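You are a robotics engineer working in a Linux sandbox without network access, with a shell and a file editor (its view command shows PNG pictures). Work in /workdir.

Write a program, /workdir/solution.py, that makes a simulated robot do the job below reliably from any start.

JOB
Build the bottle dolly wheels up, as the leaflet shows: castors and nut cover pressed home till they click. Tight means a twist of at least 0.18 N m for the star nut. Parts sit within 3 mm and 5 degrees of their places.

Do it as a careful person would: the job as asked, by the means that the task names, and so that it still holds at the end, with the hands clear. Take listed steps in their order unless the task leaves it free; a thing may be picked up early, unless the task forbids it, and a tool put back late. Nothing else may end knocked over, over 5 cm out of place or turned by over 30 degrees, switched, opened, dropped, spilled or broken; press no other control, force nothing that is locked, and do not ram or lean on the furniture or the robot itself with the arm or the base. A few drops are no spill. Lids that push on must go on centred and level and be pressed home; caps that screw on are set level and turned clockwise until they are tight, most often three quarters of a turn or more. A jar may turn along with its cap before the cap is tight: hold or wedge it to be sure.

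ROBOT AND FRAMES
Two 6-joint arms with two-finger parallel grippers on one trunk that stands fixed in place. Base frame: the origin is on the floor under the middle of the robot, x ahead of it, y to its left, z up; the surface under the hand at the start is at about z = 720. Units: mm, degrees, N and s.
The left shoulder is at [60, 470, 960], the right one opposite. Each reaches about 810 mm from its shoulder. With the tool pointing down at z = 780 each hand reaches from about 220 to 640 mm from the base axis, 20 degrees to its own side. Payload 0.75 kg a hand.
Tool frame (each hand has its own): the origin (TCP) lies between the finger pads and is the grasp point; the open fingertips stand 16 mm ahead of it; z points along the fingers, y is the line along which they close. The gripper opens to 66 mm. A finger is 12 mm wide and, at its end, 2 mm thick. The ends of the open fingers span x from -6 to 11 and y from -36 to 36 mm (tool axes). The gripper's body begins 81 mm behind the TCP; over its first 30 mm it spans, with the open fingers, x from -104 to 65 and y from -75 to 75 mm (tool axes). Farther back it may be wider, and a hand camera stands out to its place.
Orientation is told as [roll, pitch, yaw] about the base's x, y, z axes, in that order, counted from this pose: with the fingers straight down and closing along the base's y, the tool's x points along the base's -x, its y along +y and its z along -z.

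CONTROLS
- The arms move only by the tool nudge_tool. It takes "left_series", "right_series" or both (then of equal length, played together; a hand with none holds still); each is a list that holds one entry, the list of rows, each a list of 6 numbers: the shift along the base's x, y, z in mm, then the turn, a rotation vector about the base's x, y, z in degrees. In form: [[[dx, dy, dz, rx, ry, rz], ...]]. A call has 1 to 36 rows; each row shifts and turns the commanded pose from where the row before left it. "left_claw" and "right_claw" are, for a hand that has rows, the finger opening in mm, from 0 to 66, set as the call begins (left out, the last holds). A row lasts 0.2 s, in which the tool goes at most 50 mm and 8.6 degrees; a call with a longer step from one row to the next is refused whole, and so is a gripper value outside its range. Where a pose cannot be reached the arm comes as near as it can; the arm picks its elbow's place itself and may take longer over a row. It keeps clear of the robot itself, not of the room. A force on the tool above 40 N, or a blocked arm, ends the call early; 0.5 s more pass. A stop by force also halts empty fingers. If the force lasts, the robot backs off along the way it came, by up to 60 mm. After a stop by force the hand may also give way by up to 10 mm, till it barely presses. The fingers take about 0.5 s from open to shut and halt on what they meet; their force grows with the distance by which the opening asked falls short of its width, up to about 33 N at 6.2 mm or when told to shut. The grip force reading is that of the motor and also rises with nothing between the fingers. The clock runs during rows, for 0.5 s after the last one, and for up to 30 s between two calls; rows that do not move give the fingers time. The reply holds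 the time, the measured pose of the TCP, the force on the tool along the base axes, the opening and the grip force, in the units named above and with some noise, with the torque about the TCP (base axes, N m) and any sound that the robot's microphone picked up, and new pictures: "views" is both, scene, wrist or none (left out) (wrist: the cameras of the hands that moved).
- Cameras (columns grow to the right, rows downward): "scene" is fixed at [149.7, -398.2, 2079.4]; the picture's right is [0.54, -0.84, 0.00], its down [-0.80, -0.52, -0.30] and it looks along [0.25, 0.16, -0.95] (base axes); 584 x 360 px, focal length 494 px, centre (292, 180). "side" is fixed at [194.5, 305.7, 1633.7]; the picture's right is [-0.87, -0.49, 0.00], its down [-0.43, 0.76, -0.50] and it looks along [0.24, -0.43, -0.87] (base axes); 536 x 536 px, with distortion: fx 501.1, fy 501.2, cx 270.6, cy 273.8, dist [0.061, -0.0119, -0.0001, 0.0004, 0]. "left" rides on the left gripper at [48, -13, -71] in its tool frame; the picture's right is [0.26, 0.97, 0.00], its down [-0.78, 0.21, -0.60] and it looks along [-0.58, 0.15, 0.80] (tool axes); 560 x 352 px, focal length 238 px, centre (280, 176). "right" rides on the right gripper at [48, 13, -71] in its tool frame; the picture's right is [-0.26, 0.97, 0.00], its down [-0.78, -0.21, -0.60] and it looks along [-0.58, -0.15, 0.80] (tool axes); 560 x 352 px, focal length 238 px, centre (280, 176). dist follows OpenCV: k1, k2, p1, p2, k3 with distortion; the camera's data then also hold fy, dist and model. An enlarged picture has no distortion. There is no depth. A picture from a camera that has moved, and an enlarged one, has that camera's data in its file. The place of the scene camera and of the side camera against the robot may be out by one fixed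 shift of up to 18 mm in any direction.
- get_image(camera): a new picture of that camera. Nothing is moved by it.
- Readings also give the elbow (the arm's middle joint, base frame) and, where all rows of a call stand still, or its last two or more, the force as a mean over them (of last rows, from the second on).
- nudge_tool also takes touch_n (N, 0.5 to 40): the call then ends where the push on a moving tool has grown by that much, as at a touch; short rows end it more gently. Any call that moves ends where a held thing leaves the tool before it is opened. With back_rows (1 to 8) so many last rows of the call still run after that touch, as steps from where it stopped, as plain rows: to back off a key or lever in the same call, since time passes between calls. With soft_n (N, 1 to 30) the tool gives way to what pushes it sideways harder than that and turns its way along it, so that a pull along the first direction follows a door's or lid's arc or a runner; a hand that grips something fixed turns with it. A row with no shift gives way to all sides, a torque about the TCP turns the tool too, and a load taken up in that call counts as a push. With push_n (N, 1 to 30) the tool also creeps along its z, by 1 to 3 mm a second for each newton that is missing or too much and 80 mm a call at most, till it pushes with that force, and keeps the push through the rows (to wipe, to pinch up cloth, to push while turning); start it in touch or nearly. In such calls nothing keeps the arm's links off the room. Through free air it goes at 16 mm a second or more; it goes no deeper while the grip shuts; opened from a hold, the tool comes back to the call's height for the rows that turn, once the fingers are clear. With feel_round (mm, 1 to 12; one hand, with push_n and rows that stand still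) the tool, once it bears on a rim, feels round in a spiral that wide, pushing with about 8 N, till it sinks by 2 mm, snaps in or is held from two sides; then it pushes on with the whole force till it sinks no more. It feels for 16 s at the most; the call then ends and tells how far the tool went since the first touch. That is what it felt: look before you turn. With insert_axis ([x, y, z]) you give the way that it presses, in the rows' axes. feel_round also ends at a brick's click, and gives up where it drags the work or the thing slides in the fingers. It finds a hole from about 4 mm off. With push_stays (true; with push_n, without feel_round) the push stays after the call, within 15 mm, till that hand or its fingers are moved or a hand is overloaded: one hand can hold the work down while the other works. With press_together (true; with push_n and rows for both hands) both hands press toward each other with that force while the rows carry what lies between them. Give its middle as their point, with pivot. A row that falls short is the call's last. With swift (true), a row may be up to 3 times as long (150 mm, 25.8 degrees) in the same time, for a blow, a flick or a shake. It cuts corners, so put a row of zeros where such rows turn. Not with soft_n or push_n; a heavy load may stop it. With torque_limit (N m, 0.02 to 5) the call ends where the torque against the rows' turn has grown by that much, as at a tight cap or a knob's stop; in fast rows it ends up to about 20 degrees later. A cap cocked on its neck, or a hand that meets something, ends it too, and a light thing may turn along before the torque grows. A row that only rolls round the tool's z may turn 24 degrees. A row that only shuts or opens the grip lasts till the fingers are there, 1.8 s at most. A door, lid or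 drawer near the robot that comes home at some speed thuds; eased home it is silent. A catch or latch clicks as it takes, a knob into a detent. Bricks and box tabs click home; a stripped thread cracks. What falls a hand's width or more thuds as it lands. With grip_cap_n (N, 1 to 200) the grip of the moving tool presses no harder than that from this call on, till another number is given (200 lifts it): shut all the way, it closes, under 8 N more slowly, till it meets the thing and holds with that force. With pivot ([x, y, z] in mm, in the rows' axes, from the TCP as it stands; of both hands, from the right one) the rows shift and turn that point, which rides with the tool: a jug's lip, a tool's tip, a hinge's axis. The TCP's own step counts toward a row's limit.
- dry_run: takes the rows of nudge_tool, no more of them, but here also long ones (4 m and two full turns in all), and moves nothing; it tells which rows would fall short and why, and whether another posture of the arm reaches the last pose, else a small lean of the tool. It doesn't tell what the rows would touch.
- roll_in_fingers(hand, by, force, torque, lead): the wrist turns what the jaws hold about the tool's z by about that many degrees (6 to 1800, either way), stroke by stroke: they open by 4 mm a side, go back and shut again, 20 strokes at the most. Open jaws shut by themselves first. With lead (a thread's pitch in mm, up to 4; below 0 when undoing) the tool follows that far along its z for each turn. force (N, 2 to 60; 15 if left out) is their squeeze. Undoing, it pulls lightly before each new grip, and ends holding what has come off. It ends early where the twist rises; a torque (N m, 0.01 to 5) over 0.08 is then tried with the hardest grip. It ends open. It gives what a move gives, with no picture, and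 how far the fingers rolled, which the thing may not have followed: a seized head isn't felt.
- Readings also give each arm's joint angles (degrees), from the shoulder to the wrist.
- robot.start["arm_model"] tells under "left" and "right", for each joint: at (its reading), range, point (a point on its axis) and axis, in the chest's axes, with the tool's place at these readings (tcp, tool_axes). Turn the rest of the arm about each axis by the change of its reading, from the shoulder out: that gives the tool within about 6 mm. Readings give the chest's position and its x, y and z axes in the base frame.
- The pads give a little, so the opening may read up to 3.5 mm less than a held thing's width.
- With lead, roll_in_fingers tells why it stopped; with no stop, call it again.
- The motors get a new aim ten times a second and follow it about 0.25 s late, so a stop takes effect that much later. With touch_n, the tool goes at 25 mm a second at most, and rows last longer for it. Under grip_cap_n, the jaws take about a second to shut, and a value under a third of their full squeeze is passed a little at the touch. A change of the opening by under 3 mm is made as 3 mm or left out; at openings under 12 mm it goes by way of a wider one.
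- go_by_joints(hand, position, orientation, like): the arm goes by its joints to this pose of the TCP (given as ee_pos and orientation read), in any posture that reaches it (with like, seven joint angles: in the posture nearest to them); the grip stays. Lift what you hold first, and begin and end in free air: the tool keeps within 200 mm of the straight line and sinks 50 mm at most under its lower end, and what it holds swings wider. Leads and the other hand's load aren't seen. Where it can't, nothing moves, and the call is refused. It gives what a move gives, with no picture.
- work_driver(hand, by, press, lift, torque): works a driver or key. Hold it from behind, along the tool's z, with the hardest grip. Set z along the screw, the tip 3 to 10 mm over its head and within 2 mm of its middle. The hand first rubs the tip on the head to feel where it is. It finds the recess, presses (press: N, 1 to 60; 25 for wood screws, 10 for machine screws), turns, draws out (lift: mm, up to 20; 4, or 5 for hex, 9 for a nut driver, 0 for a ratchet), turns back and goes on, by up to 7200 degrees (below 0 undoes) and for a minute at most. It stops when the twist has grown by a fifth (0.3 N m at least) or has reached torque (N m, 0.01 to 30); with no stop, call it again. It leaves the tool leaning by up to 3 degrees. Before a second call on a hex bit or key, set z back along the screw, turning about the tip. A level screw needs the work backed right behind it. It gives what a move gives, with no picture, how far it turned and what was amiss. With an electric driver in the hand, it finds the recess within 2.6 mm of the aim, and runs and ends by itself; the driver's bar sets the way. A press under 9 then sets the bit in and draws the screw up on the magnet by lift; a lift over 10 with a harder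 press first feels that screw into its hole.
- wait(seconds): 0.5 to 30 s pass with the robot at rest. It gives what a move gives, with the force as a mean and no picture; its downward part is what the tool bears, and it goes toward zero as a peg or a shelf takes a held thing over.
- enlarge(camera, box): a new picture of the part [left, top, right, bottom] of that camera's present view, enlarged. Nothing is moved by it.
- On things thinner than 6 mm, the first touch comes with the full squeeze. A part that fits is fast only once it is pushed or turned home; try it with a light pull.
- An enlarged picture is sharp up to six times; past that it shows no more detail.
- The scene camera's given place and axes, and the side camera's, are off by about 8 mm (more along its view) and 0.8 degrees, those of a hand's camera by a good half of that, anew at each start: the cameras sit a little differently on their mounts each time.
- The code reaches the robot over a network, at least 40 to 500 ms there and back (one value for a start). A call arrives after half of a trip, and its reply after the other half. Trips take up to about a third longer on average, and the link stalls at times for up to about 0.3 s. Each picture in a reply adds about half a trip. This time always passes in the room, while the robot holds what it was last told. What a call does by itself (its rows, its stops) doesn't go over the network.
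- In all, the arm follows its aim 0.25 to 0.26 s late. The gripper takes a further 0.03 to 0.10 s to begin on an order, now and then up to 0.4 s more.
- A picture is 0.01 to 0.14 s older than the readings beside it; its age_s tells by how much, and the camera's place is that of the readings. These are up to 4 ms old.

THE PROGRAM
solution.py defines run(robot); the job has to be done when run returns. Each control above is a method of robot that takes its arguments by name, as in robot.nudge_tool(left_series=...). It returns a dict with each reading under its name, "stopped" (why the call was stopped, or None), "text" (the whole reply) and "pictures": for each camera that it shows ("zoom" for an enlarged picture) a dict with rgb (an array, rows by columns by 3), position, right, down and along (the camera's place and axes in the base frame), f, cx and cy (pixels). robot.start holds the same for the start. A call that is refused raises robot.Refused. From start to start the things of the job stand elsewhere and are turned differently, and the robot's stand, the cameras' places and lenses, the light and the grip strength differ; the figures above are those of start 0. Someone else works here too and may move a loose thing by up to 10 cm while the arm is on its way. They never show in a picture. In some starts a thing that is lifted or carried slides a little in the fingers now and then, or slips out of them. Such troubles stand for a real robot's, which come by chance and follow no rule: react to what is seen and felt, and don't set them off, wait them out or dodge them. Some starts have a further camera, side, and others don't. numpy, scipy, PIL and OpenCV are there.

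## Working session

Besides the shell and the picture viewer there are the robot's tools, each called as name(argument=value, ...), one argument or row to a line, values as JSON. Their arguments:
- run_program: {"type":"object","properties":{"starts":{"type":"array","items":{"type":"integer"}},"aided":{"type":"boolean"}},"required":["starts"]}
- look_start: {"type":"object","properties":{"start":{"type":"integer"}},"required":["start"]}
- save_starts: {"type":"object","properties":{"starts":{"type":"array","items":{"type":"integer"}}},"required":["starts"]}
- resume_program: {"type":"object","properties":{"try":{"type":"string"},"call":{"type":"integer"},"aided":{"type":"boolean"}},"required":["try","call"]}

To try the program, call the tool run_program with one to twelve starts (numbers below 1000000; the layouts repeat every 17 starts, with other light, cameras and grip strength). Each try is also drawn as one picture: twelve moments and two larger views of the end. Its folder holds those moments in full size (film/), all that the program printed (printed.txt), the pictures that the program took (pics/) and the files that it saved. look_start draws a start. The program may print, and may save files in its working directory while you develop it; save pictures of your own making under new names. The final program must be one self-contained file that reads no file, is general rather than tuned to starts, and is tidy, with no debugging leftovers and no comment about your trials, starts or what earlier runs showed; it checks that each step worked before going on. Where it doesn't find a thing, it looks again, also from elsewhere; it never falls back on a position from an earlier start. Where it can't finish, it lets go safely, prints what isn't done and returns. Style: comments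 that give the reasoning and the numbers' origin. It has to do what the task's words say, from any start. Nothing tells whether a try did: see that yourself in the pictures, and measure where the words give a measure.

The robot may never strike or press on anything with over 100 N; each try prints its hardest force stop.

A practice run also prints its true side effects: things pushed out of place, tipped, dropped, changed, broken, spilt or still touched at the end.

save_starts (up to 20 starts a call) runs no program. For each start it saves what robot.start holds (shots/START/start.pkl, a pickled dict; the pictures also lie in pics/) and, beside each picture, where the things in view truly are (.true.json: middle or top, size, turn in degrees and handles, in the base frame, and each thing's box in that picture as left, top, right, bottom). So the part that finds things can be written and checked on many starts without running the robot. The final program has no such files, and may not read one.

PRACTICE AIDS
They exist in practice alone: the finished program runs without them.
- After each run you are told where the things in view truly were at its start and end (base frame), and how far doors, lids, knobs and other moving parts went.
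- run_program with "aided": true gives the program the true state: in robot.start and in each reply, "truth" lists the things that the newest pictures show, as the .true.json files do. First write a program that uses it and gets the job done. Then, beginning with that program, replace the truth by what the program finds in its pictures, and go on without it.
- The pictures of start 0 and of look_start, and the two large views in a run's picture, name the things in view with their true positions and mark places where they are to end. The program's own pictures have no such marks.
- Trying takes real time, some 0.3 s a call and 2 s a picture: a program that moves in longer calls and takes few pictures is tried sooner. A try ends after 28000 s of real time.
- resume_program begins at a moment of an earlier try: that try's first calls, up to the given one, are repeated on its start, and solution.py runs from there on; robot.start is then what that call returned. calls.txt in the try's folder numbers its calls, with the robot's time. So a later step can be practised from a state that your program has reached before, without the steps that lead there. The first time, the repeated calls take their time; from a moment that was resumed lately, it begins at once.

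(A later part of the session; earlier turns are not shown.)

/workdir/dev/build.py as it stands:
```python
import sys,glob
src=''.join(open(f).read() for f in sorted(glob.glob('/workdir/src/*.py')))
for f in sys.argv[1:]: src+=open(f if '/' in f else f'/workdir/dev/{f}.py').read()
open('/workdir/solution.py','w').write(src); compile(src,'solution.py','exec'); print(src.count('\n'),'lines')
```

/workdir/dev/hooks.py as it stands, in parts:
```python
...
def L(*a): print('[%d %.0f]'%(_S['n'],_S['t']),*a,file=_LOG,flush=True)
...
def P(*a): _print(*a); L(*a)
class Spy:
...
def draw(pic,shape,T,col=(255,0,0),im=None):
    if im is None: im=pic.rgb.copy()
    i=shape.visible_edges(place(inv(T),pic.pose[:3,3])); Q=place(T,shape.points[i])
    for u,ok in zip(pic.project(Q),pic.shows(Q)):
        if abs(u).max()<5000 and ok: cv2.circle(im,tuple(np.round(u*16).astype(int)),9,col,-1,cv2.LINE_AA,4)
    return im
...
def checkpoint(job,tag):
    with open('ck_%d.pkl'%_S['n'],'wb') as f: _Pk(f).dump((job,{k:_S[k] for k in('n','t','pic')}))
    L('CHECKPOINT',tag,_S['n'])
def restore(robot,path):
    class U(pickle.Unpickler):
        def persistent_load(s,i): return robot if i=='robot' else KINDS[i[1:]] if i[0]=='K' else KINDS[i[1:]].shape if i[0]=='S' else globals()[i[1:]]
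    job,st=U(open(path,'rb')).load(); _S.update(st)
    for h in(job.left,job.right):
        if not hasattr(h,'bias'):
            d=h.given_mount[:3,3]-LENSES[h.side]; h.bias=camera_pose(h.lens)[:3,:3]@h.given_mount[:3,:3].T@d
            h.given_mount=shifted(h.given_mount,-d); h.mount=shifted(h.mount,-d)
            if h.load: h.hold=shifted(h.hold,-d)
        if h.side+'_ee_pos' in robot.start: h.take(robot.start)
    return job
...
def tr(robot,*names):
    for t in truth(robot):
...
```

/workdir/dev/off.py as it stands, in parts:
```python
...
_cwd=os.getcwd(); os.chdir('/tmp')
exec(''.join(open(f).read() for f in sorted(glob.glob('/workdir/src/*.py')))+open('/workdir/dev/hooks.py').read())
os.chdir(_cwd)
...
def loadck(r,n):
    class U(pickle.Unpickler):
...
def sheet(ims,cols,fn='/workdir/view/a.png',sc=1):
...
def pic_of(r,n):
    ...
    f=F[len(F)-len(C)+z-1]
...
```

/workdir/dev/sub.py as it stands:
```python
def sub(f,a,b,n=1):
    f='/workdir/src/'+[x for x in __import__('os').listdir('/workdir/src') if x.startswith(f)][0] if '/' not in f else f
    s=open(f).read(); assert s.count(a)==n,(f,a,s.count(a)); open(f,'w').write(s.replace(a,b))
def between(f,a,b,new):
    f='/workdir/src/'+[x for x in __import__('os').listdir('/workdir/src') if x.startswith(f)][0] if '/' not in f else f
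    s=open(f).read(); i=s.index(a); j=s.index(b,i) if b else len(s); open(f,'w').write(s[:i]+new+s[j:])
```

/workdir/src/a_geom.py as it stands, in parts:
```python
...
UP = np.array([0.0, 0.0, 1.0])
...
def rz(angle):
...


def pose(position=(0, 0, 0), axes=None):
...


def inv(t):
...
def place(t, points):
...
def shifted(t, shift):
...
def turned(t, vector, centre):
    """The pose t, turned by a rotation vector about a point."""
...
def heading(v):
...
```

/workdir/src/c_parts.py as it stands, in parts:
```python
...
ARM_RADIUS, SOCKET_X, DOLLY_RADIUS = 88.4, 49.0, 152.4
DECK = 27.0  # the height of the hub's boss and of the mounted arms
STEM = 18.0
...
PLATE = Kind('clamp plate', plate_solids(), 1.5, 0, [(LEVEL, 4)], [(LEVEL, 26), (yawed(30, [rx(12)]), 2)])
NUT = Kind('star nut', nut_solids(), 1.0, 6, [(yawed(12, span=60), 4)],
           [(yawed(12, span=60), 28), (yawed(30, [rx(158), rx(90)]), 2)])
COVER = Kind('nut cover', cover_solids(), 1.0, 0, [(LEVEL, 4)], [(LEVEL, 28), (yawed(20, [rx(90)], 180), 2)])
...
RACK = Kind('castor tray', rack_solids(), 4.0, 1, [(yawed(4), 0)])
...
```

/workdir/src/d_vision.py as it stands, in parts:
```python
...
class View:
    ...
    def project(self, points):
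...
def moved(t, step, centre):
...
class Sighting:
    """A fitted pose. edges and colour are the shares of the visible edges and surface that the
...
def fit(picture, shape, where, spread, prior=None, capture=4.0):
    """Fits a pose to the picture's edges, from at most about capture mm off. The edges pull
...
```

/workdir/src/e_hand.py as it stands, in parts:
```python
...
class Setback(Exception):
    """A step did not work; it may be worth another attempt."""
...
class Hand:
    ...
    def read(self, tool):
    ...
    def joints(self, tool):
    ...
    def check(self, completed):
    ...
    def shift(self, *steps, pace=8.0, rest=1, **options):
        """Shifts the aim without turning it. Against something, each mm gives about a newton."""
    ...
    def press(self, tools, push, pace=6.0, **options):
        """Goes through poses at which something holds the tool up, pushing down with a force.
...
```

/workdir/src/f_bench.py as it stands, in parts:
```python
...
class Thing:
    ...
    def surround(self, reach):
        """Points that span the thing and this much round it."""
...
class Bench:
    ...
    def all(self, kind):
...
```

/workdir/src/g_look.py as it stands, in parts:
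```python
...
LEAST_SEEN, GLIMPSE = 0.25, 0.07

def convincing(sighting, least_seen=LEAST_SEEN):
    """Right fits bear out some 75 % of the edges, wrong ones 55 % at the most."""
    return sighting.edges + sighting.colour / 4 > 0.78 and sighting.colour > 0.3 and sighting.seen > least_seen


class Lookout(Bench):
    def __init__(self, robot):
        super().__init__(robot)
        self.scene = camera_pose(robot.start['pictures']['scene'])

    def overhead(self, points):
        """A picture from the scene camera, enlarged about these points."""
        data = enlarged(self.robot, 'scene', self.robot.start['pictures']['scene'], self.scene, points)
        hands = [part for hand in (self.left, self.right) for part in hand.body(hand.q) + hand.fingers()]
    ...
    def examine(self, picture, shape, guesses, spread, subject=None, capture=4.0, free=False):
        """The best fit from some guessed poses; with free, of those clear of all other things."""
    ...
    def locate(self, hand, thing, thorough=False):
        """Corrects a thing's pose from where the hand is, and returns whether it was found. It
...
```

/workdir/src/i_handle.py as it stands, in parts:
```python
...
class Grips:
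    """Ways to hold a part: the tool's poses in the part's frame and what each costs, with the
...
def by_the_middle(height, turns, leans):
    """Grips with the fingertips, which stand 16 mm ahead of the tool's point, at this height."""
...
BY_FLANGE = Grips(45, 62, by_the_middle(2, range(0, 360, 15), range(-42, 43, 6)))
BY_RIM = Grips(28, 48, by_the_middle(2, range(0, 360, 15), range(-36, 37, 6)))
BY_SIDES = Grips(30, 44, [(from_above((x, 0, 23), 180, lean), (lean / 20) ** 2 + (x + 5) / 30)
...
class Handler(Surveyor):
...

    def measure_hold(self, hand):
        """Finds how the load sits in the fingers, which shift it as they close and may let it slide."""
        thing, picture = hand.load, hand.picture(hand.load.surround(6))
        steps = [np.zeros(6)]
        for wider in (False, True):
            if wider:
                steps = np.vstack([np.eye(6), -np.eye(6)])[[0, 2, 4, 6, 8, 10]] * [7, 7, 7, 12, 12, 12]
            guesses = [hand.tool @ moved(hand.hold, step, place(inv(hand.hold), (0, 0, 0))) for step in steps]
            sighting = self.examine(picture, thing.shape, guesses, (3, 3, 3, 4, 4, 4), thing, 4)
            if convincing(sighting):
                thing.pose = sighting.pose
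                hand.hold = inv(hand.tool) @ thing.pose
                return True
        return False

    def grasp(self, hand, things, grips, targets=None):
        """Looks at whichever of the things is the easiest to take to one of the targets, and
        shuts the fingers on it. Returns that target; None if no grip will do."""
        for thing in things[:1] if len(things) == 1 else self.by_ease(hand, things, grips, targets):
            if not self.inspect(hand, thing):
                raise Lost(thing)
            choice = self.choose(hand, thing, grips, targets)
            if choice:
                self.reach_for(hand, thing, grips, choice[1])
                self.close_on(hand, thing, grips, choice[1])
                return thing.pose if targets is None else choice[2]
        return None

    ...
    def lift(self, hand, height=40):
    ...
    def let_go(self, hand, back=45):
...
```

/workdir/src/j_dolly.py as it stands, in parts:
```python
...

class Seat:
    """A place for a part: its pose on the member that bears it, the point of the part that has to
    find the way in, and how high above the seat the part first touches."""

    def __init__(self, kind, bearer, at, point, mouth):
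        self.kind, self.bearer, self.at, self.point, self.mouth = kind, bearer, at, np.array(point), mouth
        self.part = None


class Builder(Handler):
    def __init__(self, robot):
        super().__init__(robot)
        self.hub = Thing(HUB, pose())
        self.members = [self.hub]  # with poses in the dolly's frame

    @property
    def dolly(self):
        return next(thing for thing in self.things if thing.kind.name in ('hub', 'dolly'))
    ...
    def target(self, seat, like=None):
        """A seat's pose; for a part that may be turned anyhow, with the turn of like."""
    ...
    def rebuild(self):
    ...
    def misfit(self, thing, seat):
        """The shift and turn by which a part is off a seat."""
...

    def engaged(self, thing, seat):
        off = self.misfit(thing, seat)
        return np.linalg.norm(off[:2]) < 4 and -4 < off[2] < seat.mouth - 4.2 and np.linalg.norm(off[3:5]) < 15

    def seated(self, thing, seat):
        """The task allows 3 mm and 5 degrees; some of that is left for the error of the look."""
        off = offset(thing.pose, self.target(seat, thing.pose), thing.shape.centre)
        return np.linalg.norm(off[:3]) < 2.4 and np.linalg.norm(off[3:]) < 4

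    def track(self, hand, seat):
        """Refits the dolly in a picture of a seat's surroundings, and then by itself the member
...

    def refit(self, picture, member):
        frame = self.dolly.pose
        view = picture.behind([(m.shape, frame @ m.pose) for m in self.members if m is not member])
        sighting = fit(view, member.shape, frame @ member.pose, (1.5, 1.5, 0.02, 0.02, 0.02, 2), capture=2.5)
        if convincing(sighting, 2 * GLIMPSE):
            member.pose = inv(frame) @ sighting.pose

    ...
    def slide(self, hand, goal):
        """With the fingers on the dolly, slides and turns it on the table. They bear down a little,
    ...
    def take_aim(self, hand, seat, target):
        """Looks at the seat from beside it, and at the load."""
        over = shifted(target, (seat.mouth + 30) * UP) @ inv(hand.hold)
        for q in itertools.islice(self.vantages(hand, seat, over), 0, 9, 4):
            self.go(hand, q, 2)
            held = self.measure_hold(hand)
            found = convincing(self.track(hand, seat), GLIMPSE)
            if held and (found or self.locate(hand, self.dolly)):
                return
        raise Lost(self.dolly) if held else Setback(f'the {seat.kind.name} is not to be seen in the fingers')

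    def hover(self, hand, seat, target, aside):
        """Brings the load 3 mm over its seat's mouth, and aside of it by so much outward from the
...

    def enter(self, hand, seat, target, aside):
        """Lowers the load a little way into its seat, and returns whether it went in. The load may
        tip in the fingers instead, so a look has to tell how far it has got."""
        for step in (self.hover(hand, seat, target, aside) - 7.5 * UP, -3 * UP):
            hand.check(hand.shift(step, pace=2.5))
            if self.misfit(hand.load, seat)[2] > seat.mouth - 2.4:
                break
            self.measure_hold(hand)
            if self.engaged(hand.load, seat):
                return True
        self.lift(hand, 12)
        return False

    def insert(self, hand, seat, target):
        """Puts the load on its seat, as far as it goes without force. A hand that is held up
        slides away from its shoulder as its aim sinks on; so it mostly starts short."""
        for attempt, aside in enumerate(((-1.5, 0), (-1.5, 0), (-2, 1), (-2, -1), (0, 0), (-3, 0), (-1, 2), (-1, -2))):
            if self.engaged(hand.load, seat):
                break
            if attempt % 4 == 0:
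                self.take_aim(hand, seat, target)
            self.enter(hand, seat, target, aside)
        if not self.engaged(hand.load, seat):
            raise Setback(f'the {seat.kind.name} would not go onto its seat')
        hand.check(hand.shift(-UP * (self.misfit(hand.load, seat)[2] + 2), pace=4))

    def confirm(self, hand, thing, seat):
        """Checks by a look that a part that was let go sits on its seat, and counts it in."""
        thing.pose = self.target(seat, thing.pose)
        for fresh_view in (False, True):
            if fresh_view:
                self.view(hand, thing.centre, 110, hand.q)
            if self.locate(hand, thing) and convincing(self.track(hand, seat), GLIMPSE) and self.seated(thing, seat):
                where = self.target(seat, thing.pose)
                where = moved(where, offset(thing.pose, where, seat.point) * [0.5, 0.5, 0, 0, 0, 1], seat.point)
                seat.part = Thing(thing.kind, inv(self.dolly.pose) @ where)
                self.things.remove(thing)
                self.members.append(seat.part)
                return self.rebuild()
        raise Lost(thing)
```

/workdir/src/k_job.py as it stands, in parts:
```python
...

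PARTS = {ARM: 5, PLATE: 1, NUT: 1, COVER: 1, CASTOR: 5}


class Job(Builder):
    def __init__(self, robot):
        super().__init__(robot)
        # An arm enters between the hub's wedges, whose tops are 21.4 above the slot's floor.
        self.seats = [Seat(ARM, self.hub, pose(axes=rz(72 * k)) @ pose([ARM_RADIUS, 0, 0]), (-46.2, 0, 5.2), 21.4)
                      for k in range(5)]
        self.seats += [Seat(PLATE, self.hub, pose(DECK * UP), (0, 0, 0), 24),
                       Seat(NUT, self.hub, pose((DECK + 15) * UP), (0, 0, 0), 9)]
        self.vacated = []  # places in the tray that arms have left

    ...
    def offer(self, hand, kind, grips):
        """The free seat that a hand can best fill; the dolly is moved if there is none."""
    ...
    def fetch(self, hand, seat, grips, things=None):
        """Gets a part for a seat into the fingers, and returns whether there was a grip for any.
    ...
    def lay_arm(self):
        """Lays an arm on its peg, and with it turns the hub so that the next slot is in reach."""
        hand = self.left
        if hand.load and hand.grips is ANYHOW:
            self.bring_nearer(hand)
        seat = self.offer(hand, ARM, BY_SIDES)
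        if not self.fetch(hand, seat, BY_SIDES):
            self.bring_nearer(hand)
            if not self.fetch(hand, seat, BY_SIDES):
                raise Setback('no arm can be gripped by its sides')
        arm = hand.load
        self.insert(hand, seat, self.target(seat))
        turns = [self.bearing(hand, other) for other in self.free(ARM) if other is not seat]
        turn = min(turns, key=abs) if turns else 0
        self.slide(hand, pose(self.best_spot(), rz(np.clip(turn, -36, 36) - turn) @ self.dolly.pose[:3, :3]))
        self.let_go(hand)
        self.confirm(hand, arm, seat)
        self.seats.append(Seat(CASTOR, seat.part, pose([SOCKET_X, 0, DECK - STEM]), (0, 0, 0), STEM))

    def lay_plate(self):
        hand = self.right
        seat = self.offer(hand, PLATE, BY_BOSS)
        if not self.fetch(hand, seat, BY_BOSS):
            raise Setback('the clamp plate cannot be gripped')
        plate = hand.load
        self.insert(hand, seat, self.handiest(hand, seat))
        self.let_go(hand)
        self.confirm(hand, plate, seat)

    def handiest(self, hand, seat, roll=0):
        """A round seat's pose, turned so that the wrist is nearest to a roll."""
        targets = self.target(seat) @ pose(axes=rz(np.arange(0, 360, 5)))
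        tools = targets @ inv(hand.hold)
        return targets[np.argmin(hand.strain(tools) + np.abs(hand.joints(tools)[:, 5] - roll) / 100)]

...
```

View /workdir/view/a.png

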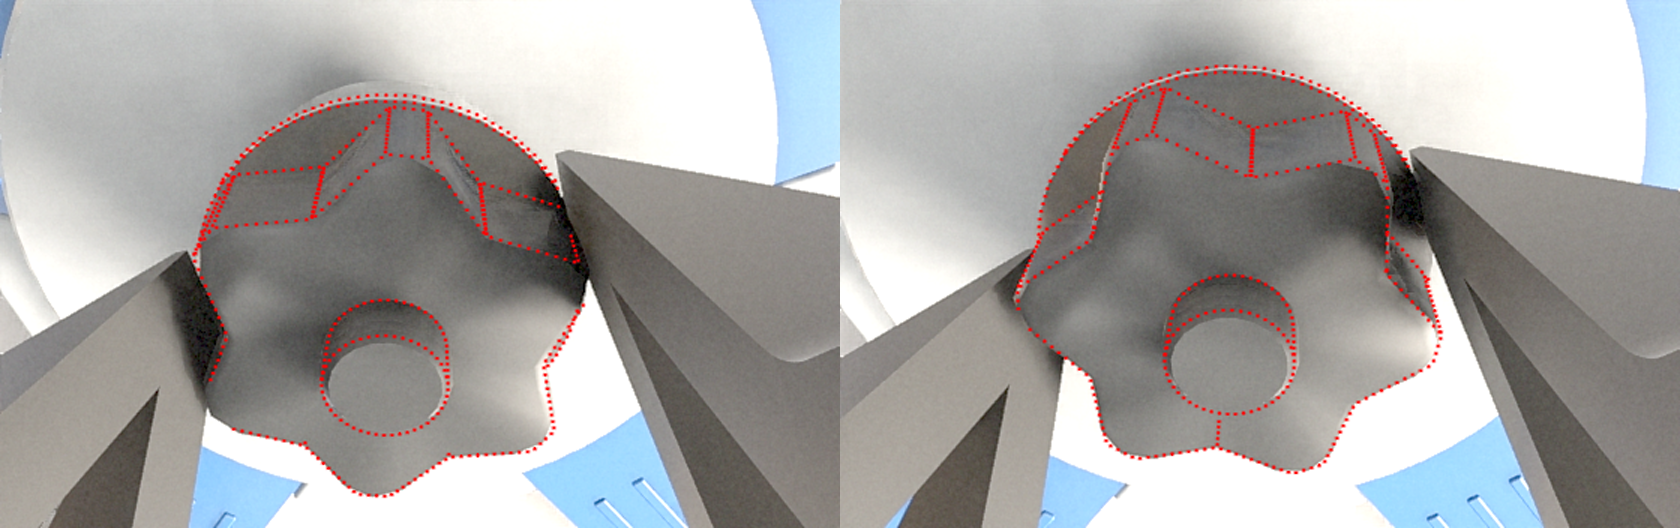

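```bash
cd /workdir; python3 - <<'E'
exec(open('dev/sub.py').read())
between('g_','def convincing(','class Lookout','''def convincing(sighting, least_seen=LEAST_SEEN, bar=0.78):
    """Right fits bear out some 75 % of the edges, wrong ones 55 % at the most."""
    return sighting.edges + sighting.colour / 4 > bar and sighting.colour > 0.3 and sighting.seen > least_seen


''')
between('i_','    def measure_hold(','    def grasp','''    def measure_hold(self, hand):
        """Finds how the load sits in the fingers, which shift it as they close and may let it slide.
        As it must be there, a lower bar will do: the dark parts show few edges from so near."""
        thing, picture = hand.load, hand.picture(hand.load.surround(6))
        slips = np.vstack([np.eye(6), -np.eye(6)])[::2] * [7, 7, 7, 12, 12, 12]
        best = Sighting(thing.pose)
        for steps in ([np.zeros(6)], slips):
            guesses = [hand.tool @ moved(hand.hold, step, place(inv(hand.hold), (0, 0, 0))) for step in steps]
            best = max(best, self.examine(picture, thing.shape, guesses, (3, 3, 3, 4, 4, 4), thing, 4),
                       key=lambda sighting: sighting.score - 0.02 * (sighting is not best))
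            if convincing(best):
                break
        if convincing(best, bar=0.68):
            thing.pose, hand.hold = best.pose, inv(hand.tool) @ best.pose
        return convincing(best, bar=0.68)

''')
between('j_','class Seat:','class Builder','''class Seat:
    """A place for a part: its pose on the member that bears it, the point of the part that has to
    find the way in, and how high above the seat the part first touches. A part is known to be in
    once it has sunk by 4 mm more, unless the seat is shallow: then it rests near the mouth till it
    is turned or pressed."""

    def __init__(self, kind, bearer, at, mouth, point=(0, 0, 0), shallow=False):
        self.kind, self.bearer, self.at, self.point, self.mouth = kind, bearer, at, np.array(point), mouth
        self.entered, self.slack = (mouth + 1, 1.7) if shallow else (mouth - 4.2, 4)
        self.part = None


''')
between('j_','    def engaged(','    def seated','''    def engaged(self, thing, seat):
        off = self.misfit(thing, seat)
        return np.linalg.norm(off[:2]) < seat.slack and -4 < off[2] < seat.entered and np.linalg.norm(off[3:5]) < 15

''')
between('j_','    def refit(','        frame =','''    def sight(self, hand, seat):
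        """Brings the dolly's pose up to date, however far it has moved within the picture."""
        return (convincing(self.track(hand, seat), GLIMPSE)
                or self.locate(hand, self.dolly) and convincing(self.track(hand, seat), GLIMPSE))

    def refit(self, picture, member):
''')
sub('j_','''            held = self.measure_hold(hand)
            found = convincing(self.track(hand, seat), GLIMPSE)
            if held and (found or self.locate(hand, self.dolly)):
                return
''','''            held = self.measure_hold(hand)
            if self.sight(hand, seat) and held:
                return
''')
sub('j_',"self.locate(hand, thing) and convincing(self.track(hand, seat), GLIMPSE) and self.seated","self.locate(hand, thing) and self.sight(hand, seat) and self.seated")
between('j_','    def enter(','    def confirm','''    def enter(self, hand, seat, target, aside):
        """Lowers the load a little way into its seat, and returns whether it went in. The load may
        tip in the fingers instead, so a look has to tell how far it has got."""
        for step in (self.hover(hand, seat, target, aside) - (seat.mouth - seat.entered + 3.5) * UP, -3 * UP):
            hand.check(hand.shift(step, pace=2.5))
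            if self.misfit(hand.load, seat)[2] > seat.entered + 1.8:
                break
            self.measure_hold(hand)
            self.track(hand, seat)
            if self.engaged(hand.load, seat):
                return True
        self.lift(hand, 12)
        return False

    def insert(self, hand, seat, target, short=0.5):
        """Gets the load into the mouth of its seat. A hand that is held up slides away from its
        shoulder as its aim sinks on; so it starts a little short."""
        for attempt, aside in enumerate(((0, 0), (0, 0), (-0.5, 1), (-0.5, -1), (1.5, 0), (-1.5, 0), (0, 2), (0, -2))):
            if self.engaged(hand.load, seat):
                return
            if attempt % 4 == 0:
                self.take_aim(hand, seat, target)
            self.enter(hand, seat, target, np.subtract(aside, (short, 0)))
        if not self.engaged(hand.load, seat):
            raise Setback(f'the {seat.kind.name} would not go onto its seat')

    def lower(self, hand, seat):
        hand.check(hand.shift(-UP * (self.misfit(hand.load, seat)[2] + 2), pace=4))

''')
sub('k_','''pose([ARM_RADIUS, 0, 0]), (-46.2, 0, 5.2), 21.4)''','''pose([ARM_RADIUS, 0, 0]), 21.4, (-46.2, 0, 5.2))''')
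sub('k_','''[Seat(PLATE, self.hub, pose(DECK * UP), (0, 0, 0), 24),
                       Seat(NUT, self.hub, pose((DECK + 15) * UP), (0, 0, 0), 9)]''','''[Seat(PLATE, self.hub, pose(DECK * UP), 24),
                       Seat(NUT, self.hub, pose((DECK + 15) * UP), 9, shallow=True)]''')
sub('k_','''        self.insert(hand, seat, self.target(seat))
''','''        self.insert(hand, seat, self.target(seat), short=1.5)
        self.lower(hand, seat)
''')
sub('k_','(0, 0, 0), STEM))','STEM))')
sub('k_','''        self.insert(hand, seat, self.handiest(hand, seat))
''','''        self.insert(hand, seat, self.handiest(hand, seat))
        self.lower(hand, seat)
''')
sub('k_','''    def handiest(''','''    def twist(self, hand, seat, span, push):
        """Turns the held nut clockwise by up to span, and returns whether it got tight. The hand
        bears down, so that friction holds the dolly; that gives some 0.5 N m before the dolly turns
        along, and so spares the thread. A nut that runs free reads up to 0.15 N m, the wrist's friction."""
        axis, tool, angle, torques = self.target(seat)[:3, 3], hand.tool, 0, [0.15]
        while angle < span:
            excess = torques[-1] - min(np.median(torques), 0.2)
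            angles = np.linspace(angle, min(angle + (12 if excess > 0.12 else 40), span), 6)
            path = [shifted(turned(tool, -a * UP, axis), -PITCH * a / 360 * UP) for a in angles]
            hand.check(hand.press(path, push + 8 * (excess > 0.12), pace=20))
            angle, torques = angles[-1], torques + [hand.moment[2]]
            if min(torques[-2:]) - min(np.median(torques), 0.2) > TIGHT:
                return True
        return False

    def screw_nut(self):
        hand, (nut,) = self.right, self.all(NUT)
        seat = self.offer(hand, NUT, UPRIGHT)
        if not self.engaged(nut, seat):
            # A nut that lay near the robot is held aslant. Its thread is only started that way.
            self.fetch(hand, seat, BY_FLANGE)
            self.insert(hand, seat, self.handiest(hand, seat, -140))
            self.twist(hand, seat, 60, 9)
        for _ in range(7):  # it takes three turns, and the wrist makes nearly one at a time
            if hand.load:
                self.let_go(hand, 25)
            rolls = hand.joints(nut.pose @ UPRIGHT.tools)[:, 5]
            wound_back = Grips(UPRIGHT.girth, UPRIGHT.opening, zip(UPRIGHT.tools, np.abs(rolls + 155) / 20))
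            if self.grasp(hand, [nut], wound_back) is None:
                raise Setback('the star nut cannot be gripped')
            self.measure_hold(hand)
            if not self.sight(hand, seat) or np.linalg.norm(self.misfit(nut, seat)[:2]) > 4:
                raise Setback('the star nut is not on the stud')
            if self.twist(hand, seat, 160 - hand.q[5], 16):
                self.let_go(hand)
                self.confirm(hand, nut, seat)
                self.seats.append(Seat(COVER, seat.part, pose(14.5 * UP), 6.5, shallow=True))
                return
        raise Setback('the star nut does not get tight')

    def handiest(''')
sub('k_','''CASTOR: 5}
''','''CASTOR: 5}
PITCH = 2.5  # of the stud's thread, as measured
TIGHT = 0.27  # N m: half as much again as the task asks, for the error of the reading
''')
sub('i_','BY_RIM = ','UPRIGHT = Grips(45, 62, by_the_middle(1, range(0, 360, 5), (0,)))\nBY_RIM = ')
H='/workdir/dev/hooks.py'
sub(H,"    for h in(job.left,job.right):\n","""    for s in job.seats:
        if not hasattr(s,'entered'): s.entered,s.slack=(s.mouth+1,1.7) if s.kind is NUT else (s.mouth-4.2,4)
    if not hasattr(job.right,'bias'):
        for m in job.members: m.pose=pose([*m.pose[:2,3],27*(m.kind is PLATE)],rz(heading(m.pose[:3,0])))
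        job.rebuild() if len(job.members)>1 else None
    for h in(job.left,job.right):
""")
E
cat > dev/m7.py <<'E'

def run(robot):
    robot=Spy(robot); b=restore(robot,'/workdir/runs/024_start6/ck_502.pkl'); h=b.right
    try:
        step(b,b.screw_nut); tr(robot,'star','hub')
        seat=b.offer(h,COVER,BY_RIM); step(b,b.fetch,h,seat,BY_RIM); cover=h.load
        b.insert(h,seat,b.handiest(h,seat)); tr(robot,'cover','hub'); checkpoint(b,'in')
        for push in (8,12,16,20,24,28,32,36,40,44):
            h.press([shifted(b.target(seat,cover.pose),b.misfit(cover,seat)[2]*UP)@inv(h.hold)],push); L(push,b.misfit(cover,seat))
            if 'click' in h.text: break
        b.measure_hold(h); b.track(h,seat); tr(robot,'cover','hub')
        b.let_go(h); b.confirm(h,cover,seat); tr(robot,'cover','hub'); checkpoint(b,'cover')
    except Setback as e: P('gave up',e)
E
python3 dev/build.py hooks m7
```

```text
2055 lines
```

resume_program(
  try="024_start6",
  call=502,
  aided=true,
)

```text
start 6: the program crashed; ended at 899 s after 121 calls; force stops 0; side effects: none; picture: runs/033_start6/film.png
truly, at the start (base frame, mm): dolly hub middle [393.0, -65.0, 745.0], turned 80.0 degrees; dolly arm middle [250.0, 179.0, 736.0], turned -76.0 degrees; dolly arm middle [304.0, 193.0, 736.0], turned -76.0 degrees; dolly arm middle [359.0, 207.0, 736.0], turned -76.0 degrees; dolly arm middle [413.0, 220.0, 736.0], turned -76.0 degrees; dolly arm middle [467.0, 234.0, 736.0], turned -76.0 degrees; clamp plate middle [277.0, -301.0, 731.0], turned -48.0 degrees; star nut middle [238.0, -412.0, 734.0], turned -90.0 degrees; nut cover middle [308.0, -412.0, 729.0], turned -90.0 degrees; castor middle [385.0, -290.0, 755.0], turned 0.0 degrees;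 castor middle [385.0, -352.0, 755.0], turned 0.0 degrees; castor middle [519.0, -270.0, 741.0], turned 50.0 degrees; castor middle [521.0, -376.0, 738.0], turned -36.0 degrees; castor middle [455.0, -383.0, 755.0], turned 0.0 degrees; second castor wheel middle [393.0, -352.0, 778.0], turned to -0.0 degrees (shut 0.0, open 360.0); first castor wheel middle [393.0, -290.0, 778.0], turned to 0.0 degrees (shut 0.0, open 360.0)
truly, at the end (base frame, mm): dolly hub middle [403.0, -75.0, 746.0], turned -144.0 degrees; dolly arm middle [319.0, -47.0, 733.0], turned 161.0 degrees; dolly arm middle [404.0, 14.0, 733.0], turned 89.0 degrees; dolly arm middle [456.0, -146.0, 733.0], turned -53.0 degrees; dolly arm middle [487.0, -46.0, 733.0], turned 19.0 degrees; dolly arm middle [351.0, -147.0, 733.0], turned -126.0 degrees; clamp plate middle [403.0, -75.0, 754.0], turned -14.0 degrees; star nut middle [403.0, -75.0, 772.0], turned 95.0 degrees; nut cover middle [307.0, -411.0, 729.0], turned -90.0 degrees; castor middle [385.0, -289.0, 755.0], turned 0.0 degrees; castor middle [385.0, -351.0, 755.0], turned 0.0 degrees; castor middle [519.0, -270.0, 741.0], turned 50.0 degrees; castor middle [521.0, -376.0, 738.0], turned -36.0 degrees; castor middle [455.0, -382.0, 755.0], turned 0.0 degrees; second castor wheel middle [393.0, -351.0, 778.0], turned to 0.0 degrees (shut 0.0, open 360.0); castor tray middle [348.0, -350.0, 732.0], turned -90.0 degrees
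truly, parts that move: second castor wheel turns from 0 (shut) to 360 (open) degrees: -0 at the start, -0 to -0 on the way, 0 at the end; first castor wheel turns from 0 (shut) to 360 (open) degrees: 0 at the start, 0 to 0 on the way, 0 at the end; third castor wheel turns from 0 (shut) to 360 (open) degrees: -18.5 at the start, -18.5 to -18.4 on the way, -18.4 at the end
Traceback (most recent call last):
  File "solution.py", line 2049, in run
    b.insert(h,seat,b.handiest(h,seat)); tr(robot,'cover','hub'); checkpoint(b,'in')
    ~~~~~~~~^^^^^^^^^^^^^^^^^^^^^^^^^^^
  File "solution.py", line 1648, in insert
    if self.engaged(hand.load, seat):
       ~~~~~~~~~~~~^^^^^^^^^^^^^^^^^
  File "solution.py", line 1526, in engaged
    off = self.misfit(thing, seat)
  File "solution.py", line 1523, in misfit
    return offset(thing.pose, self.target(seat, thing.pose), seat.point)
                  ^^^^^^^^^^
AttributeError: 'NoneType' object has no attribute 'pose'
```

```bash
cd /workdir; cat > dev/lg.sh <<'E'
#!/bin/bash
# lg.sh RUNPREFIX FROM TO [exclude-regex]
d=$(ls -d /workdir/runs/$1* | tail -1)
awk -F'[][ ]' -v a=${2:-0} -v b=${3:-99999} '$2>=a && $2<=b' $d/dev.log | sed 's/  */ /g; s/ px\/mm.*//; s/^\[\([0-9]*\) [0-9]*\]/\1/; s/nudge \(. [0-9]*\) \[[^]]*\]/\1/' | grep -Ev "${4:-shifted|t_hub|^[0-9]* . 7 }" | cut -c1-${W:-130}
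E
chmod +x dev/lg.sh; dev/lg.sh 033 | grep -E "STEP|ENTER|SEATED|SETBACK|TRUE|TEXT|CHECK"; dev/lg.sh 033 | awk '/STEP screw/{p=1} p' | tail -42
```

```text
525 ENTER star nut [-0.5 0. ] True [ 0.82 0.56 7.91 -0.41 0.65 -0. ]
619 SEATED star nut True [0.58 0.04 0.54 0.08 0.31 0. ]
619 STEP screw_nut 654s cpu 7s
619 CHECKPOINT screw_nut 619
620 TRUE dolly hub [403.0, -75.0, 746.0] -144.0 0 [720.0, 771.0]
620 TRUE star nut [403.0, -75.0, 772.0] 95.0 0 [762.0, 783.0]
623 STEP fetch 9s cpu 2s
623 CHECKPOINT fetch 623
619 STEP screw_nut 654s cpu 7s
619 CHECKPOINT screw_nut 619
620 TRUE dolly hub [403.0, -75.0, 746.0] -144.0 0 [720.0, 771.0]
620 TRUE star nut [403.0, -75.0, 772.0] 95.0 0 [762.0, 783.0]
620 > grasp right
621 r 16 {'right_claw': 66.0} -> [337.2, -397.8, 793.6] F [-0.4, 0.5, 0.9] M [-0.02, 0.03, 0.02] w 65.6 
622 fit#287 cover e0.87 c0.93 s0.69 [ 303.6 -412.8 725.1] yaw -0.2 tilt 3.4
623 STEP fetch 9s cpu 2s
623 CHECKPOINT fetch 623
```

```bash
cd /workdir; cat > dev/t12.py <<'E'
exec(open('/workdir/dev/off.py').read())
b=loadck('033_start6',623); p=pic_of('033_start6',622); c=b.all(COVER)[0]; print(c.pose, b.all(RACK)[0].pose[:3,3],b.all(NUT))
ims=[p.rgb.copy(),draw(p,c.shape,c.pose)]
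for z in (724,726):
    T=pose([*c.pose[:2,3],z]); s=fit(p,c.shape,T,(5,5,.01,.01,.01,1)); print(s.edges,s.pose[:3,3]); ims.append(draw(p,c.shape,s.pose))
u=p.project(c.centre).astype(int); sheet([i[max(u[1]-105,0):u[1]+105,max(u[0]-105,0):u[0]+105] for i in ims],4,sc=2)
E
python3 dev/t12.py; grep -h "cover e" runs/02[45]_*/dev.log | cut -c1-110
```

```text
[[   1.      0.03    0.05  303.33]
 [  -0.03    1.     -0.04 -412.59]
 [  -0.05    0.03    1.    719.89]
 [   0.      0.      0.      1.  ]] [ 344.71 -350.73  721.62] []
0.7420477136694639 [ 304.09 -411.62  724.  ]
0.5502503490020958 [ 304.46 -411.2   726.  ]
[48 70] fit#27 cover e0.83 c0.99 s0.71 [ 318.8 -442.8  729.2] yaw -1.7 tilt 0.0 px/mm 1.9
[42 55] fit#21 cover e0.84 c0.93 s0.71 [ 306.9 -411.2  729.2] yaw -1.9 tilt 0.0 px/mm 2.4
[42 48] fit#21 cover e0.70 c0.86 s0.71 [ 418.7 -487.3  729.2] yaw -1.1 tilt 0.0 px/mm 1.8
[41 49] fit#21 cover e0.73 c0.98 s0.72 [ 432.6 -414.   729.2] yaw -0.9 tilt 0.0 px/mm 2.1
[46 75] fit#26 cover e0.71 c0.95 s0.71 [ 274.4 -426.8  729.2] yaw 1.0 tilt 0.0 px/mm 2.2
[41 51] fit#21 cover e0.67 c0.90 s0.71 [ 358.7 -402.6  729.2] yaw -1.2 tilt 0.0 px/mm 1.9
[45 70] fit#22 cover e0.63 c0.99 s0.71 [ 394.1 -428.5  729.2] yaw 3.6 tilt 0.0 px/mm 1.9
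[45 64] fit#22 cover e0.63 c0.85 s0.71 [ 448.6 -439.3  729.3] yaw -2.5 tilt 0.0 px/mm 2.0
```

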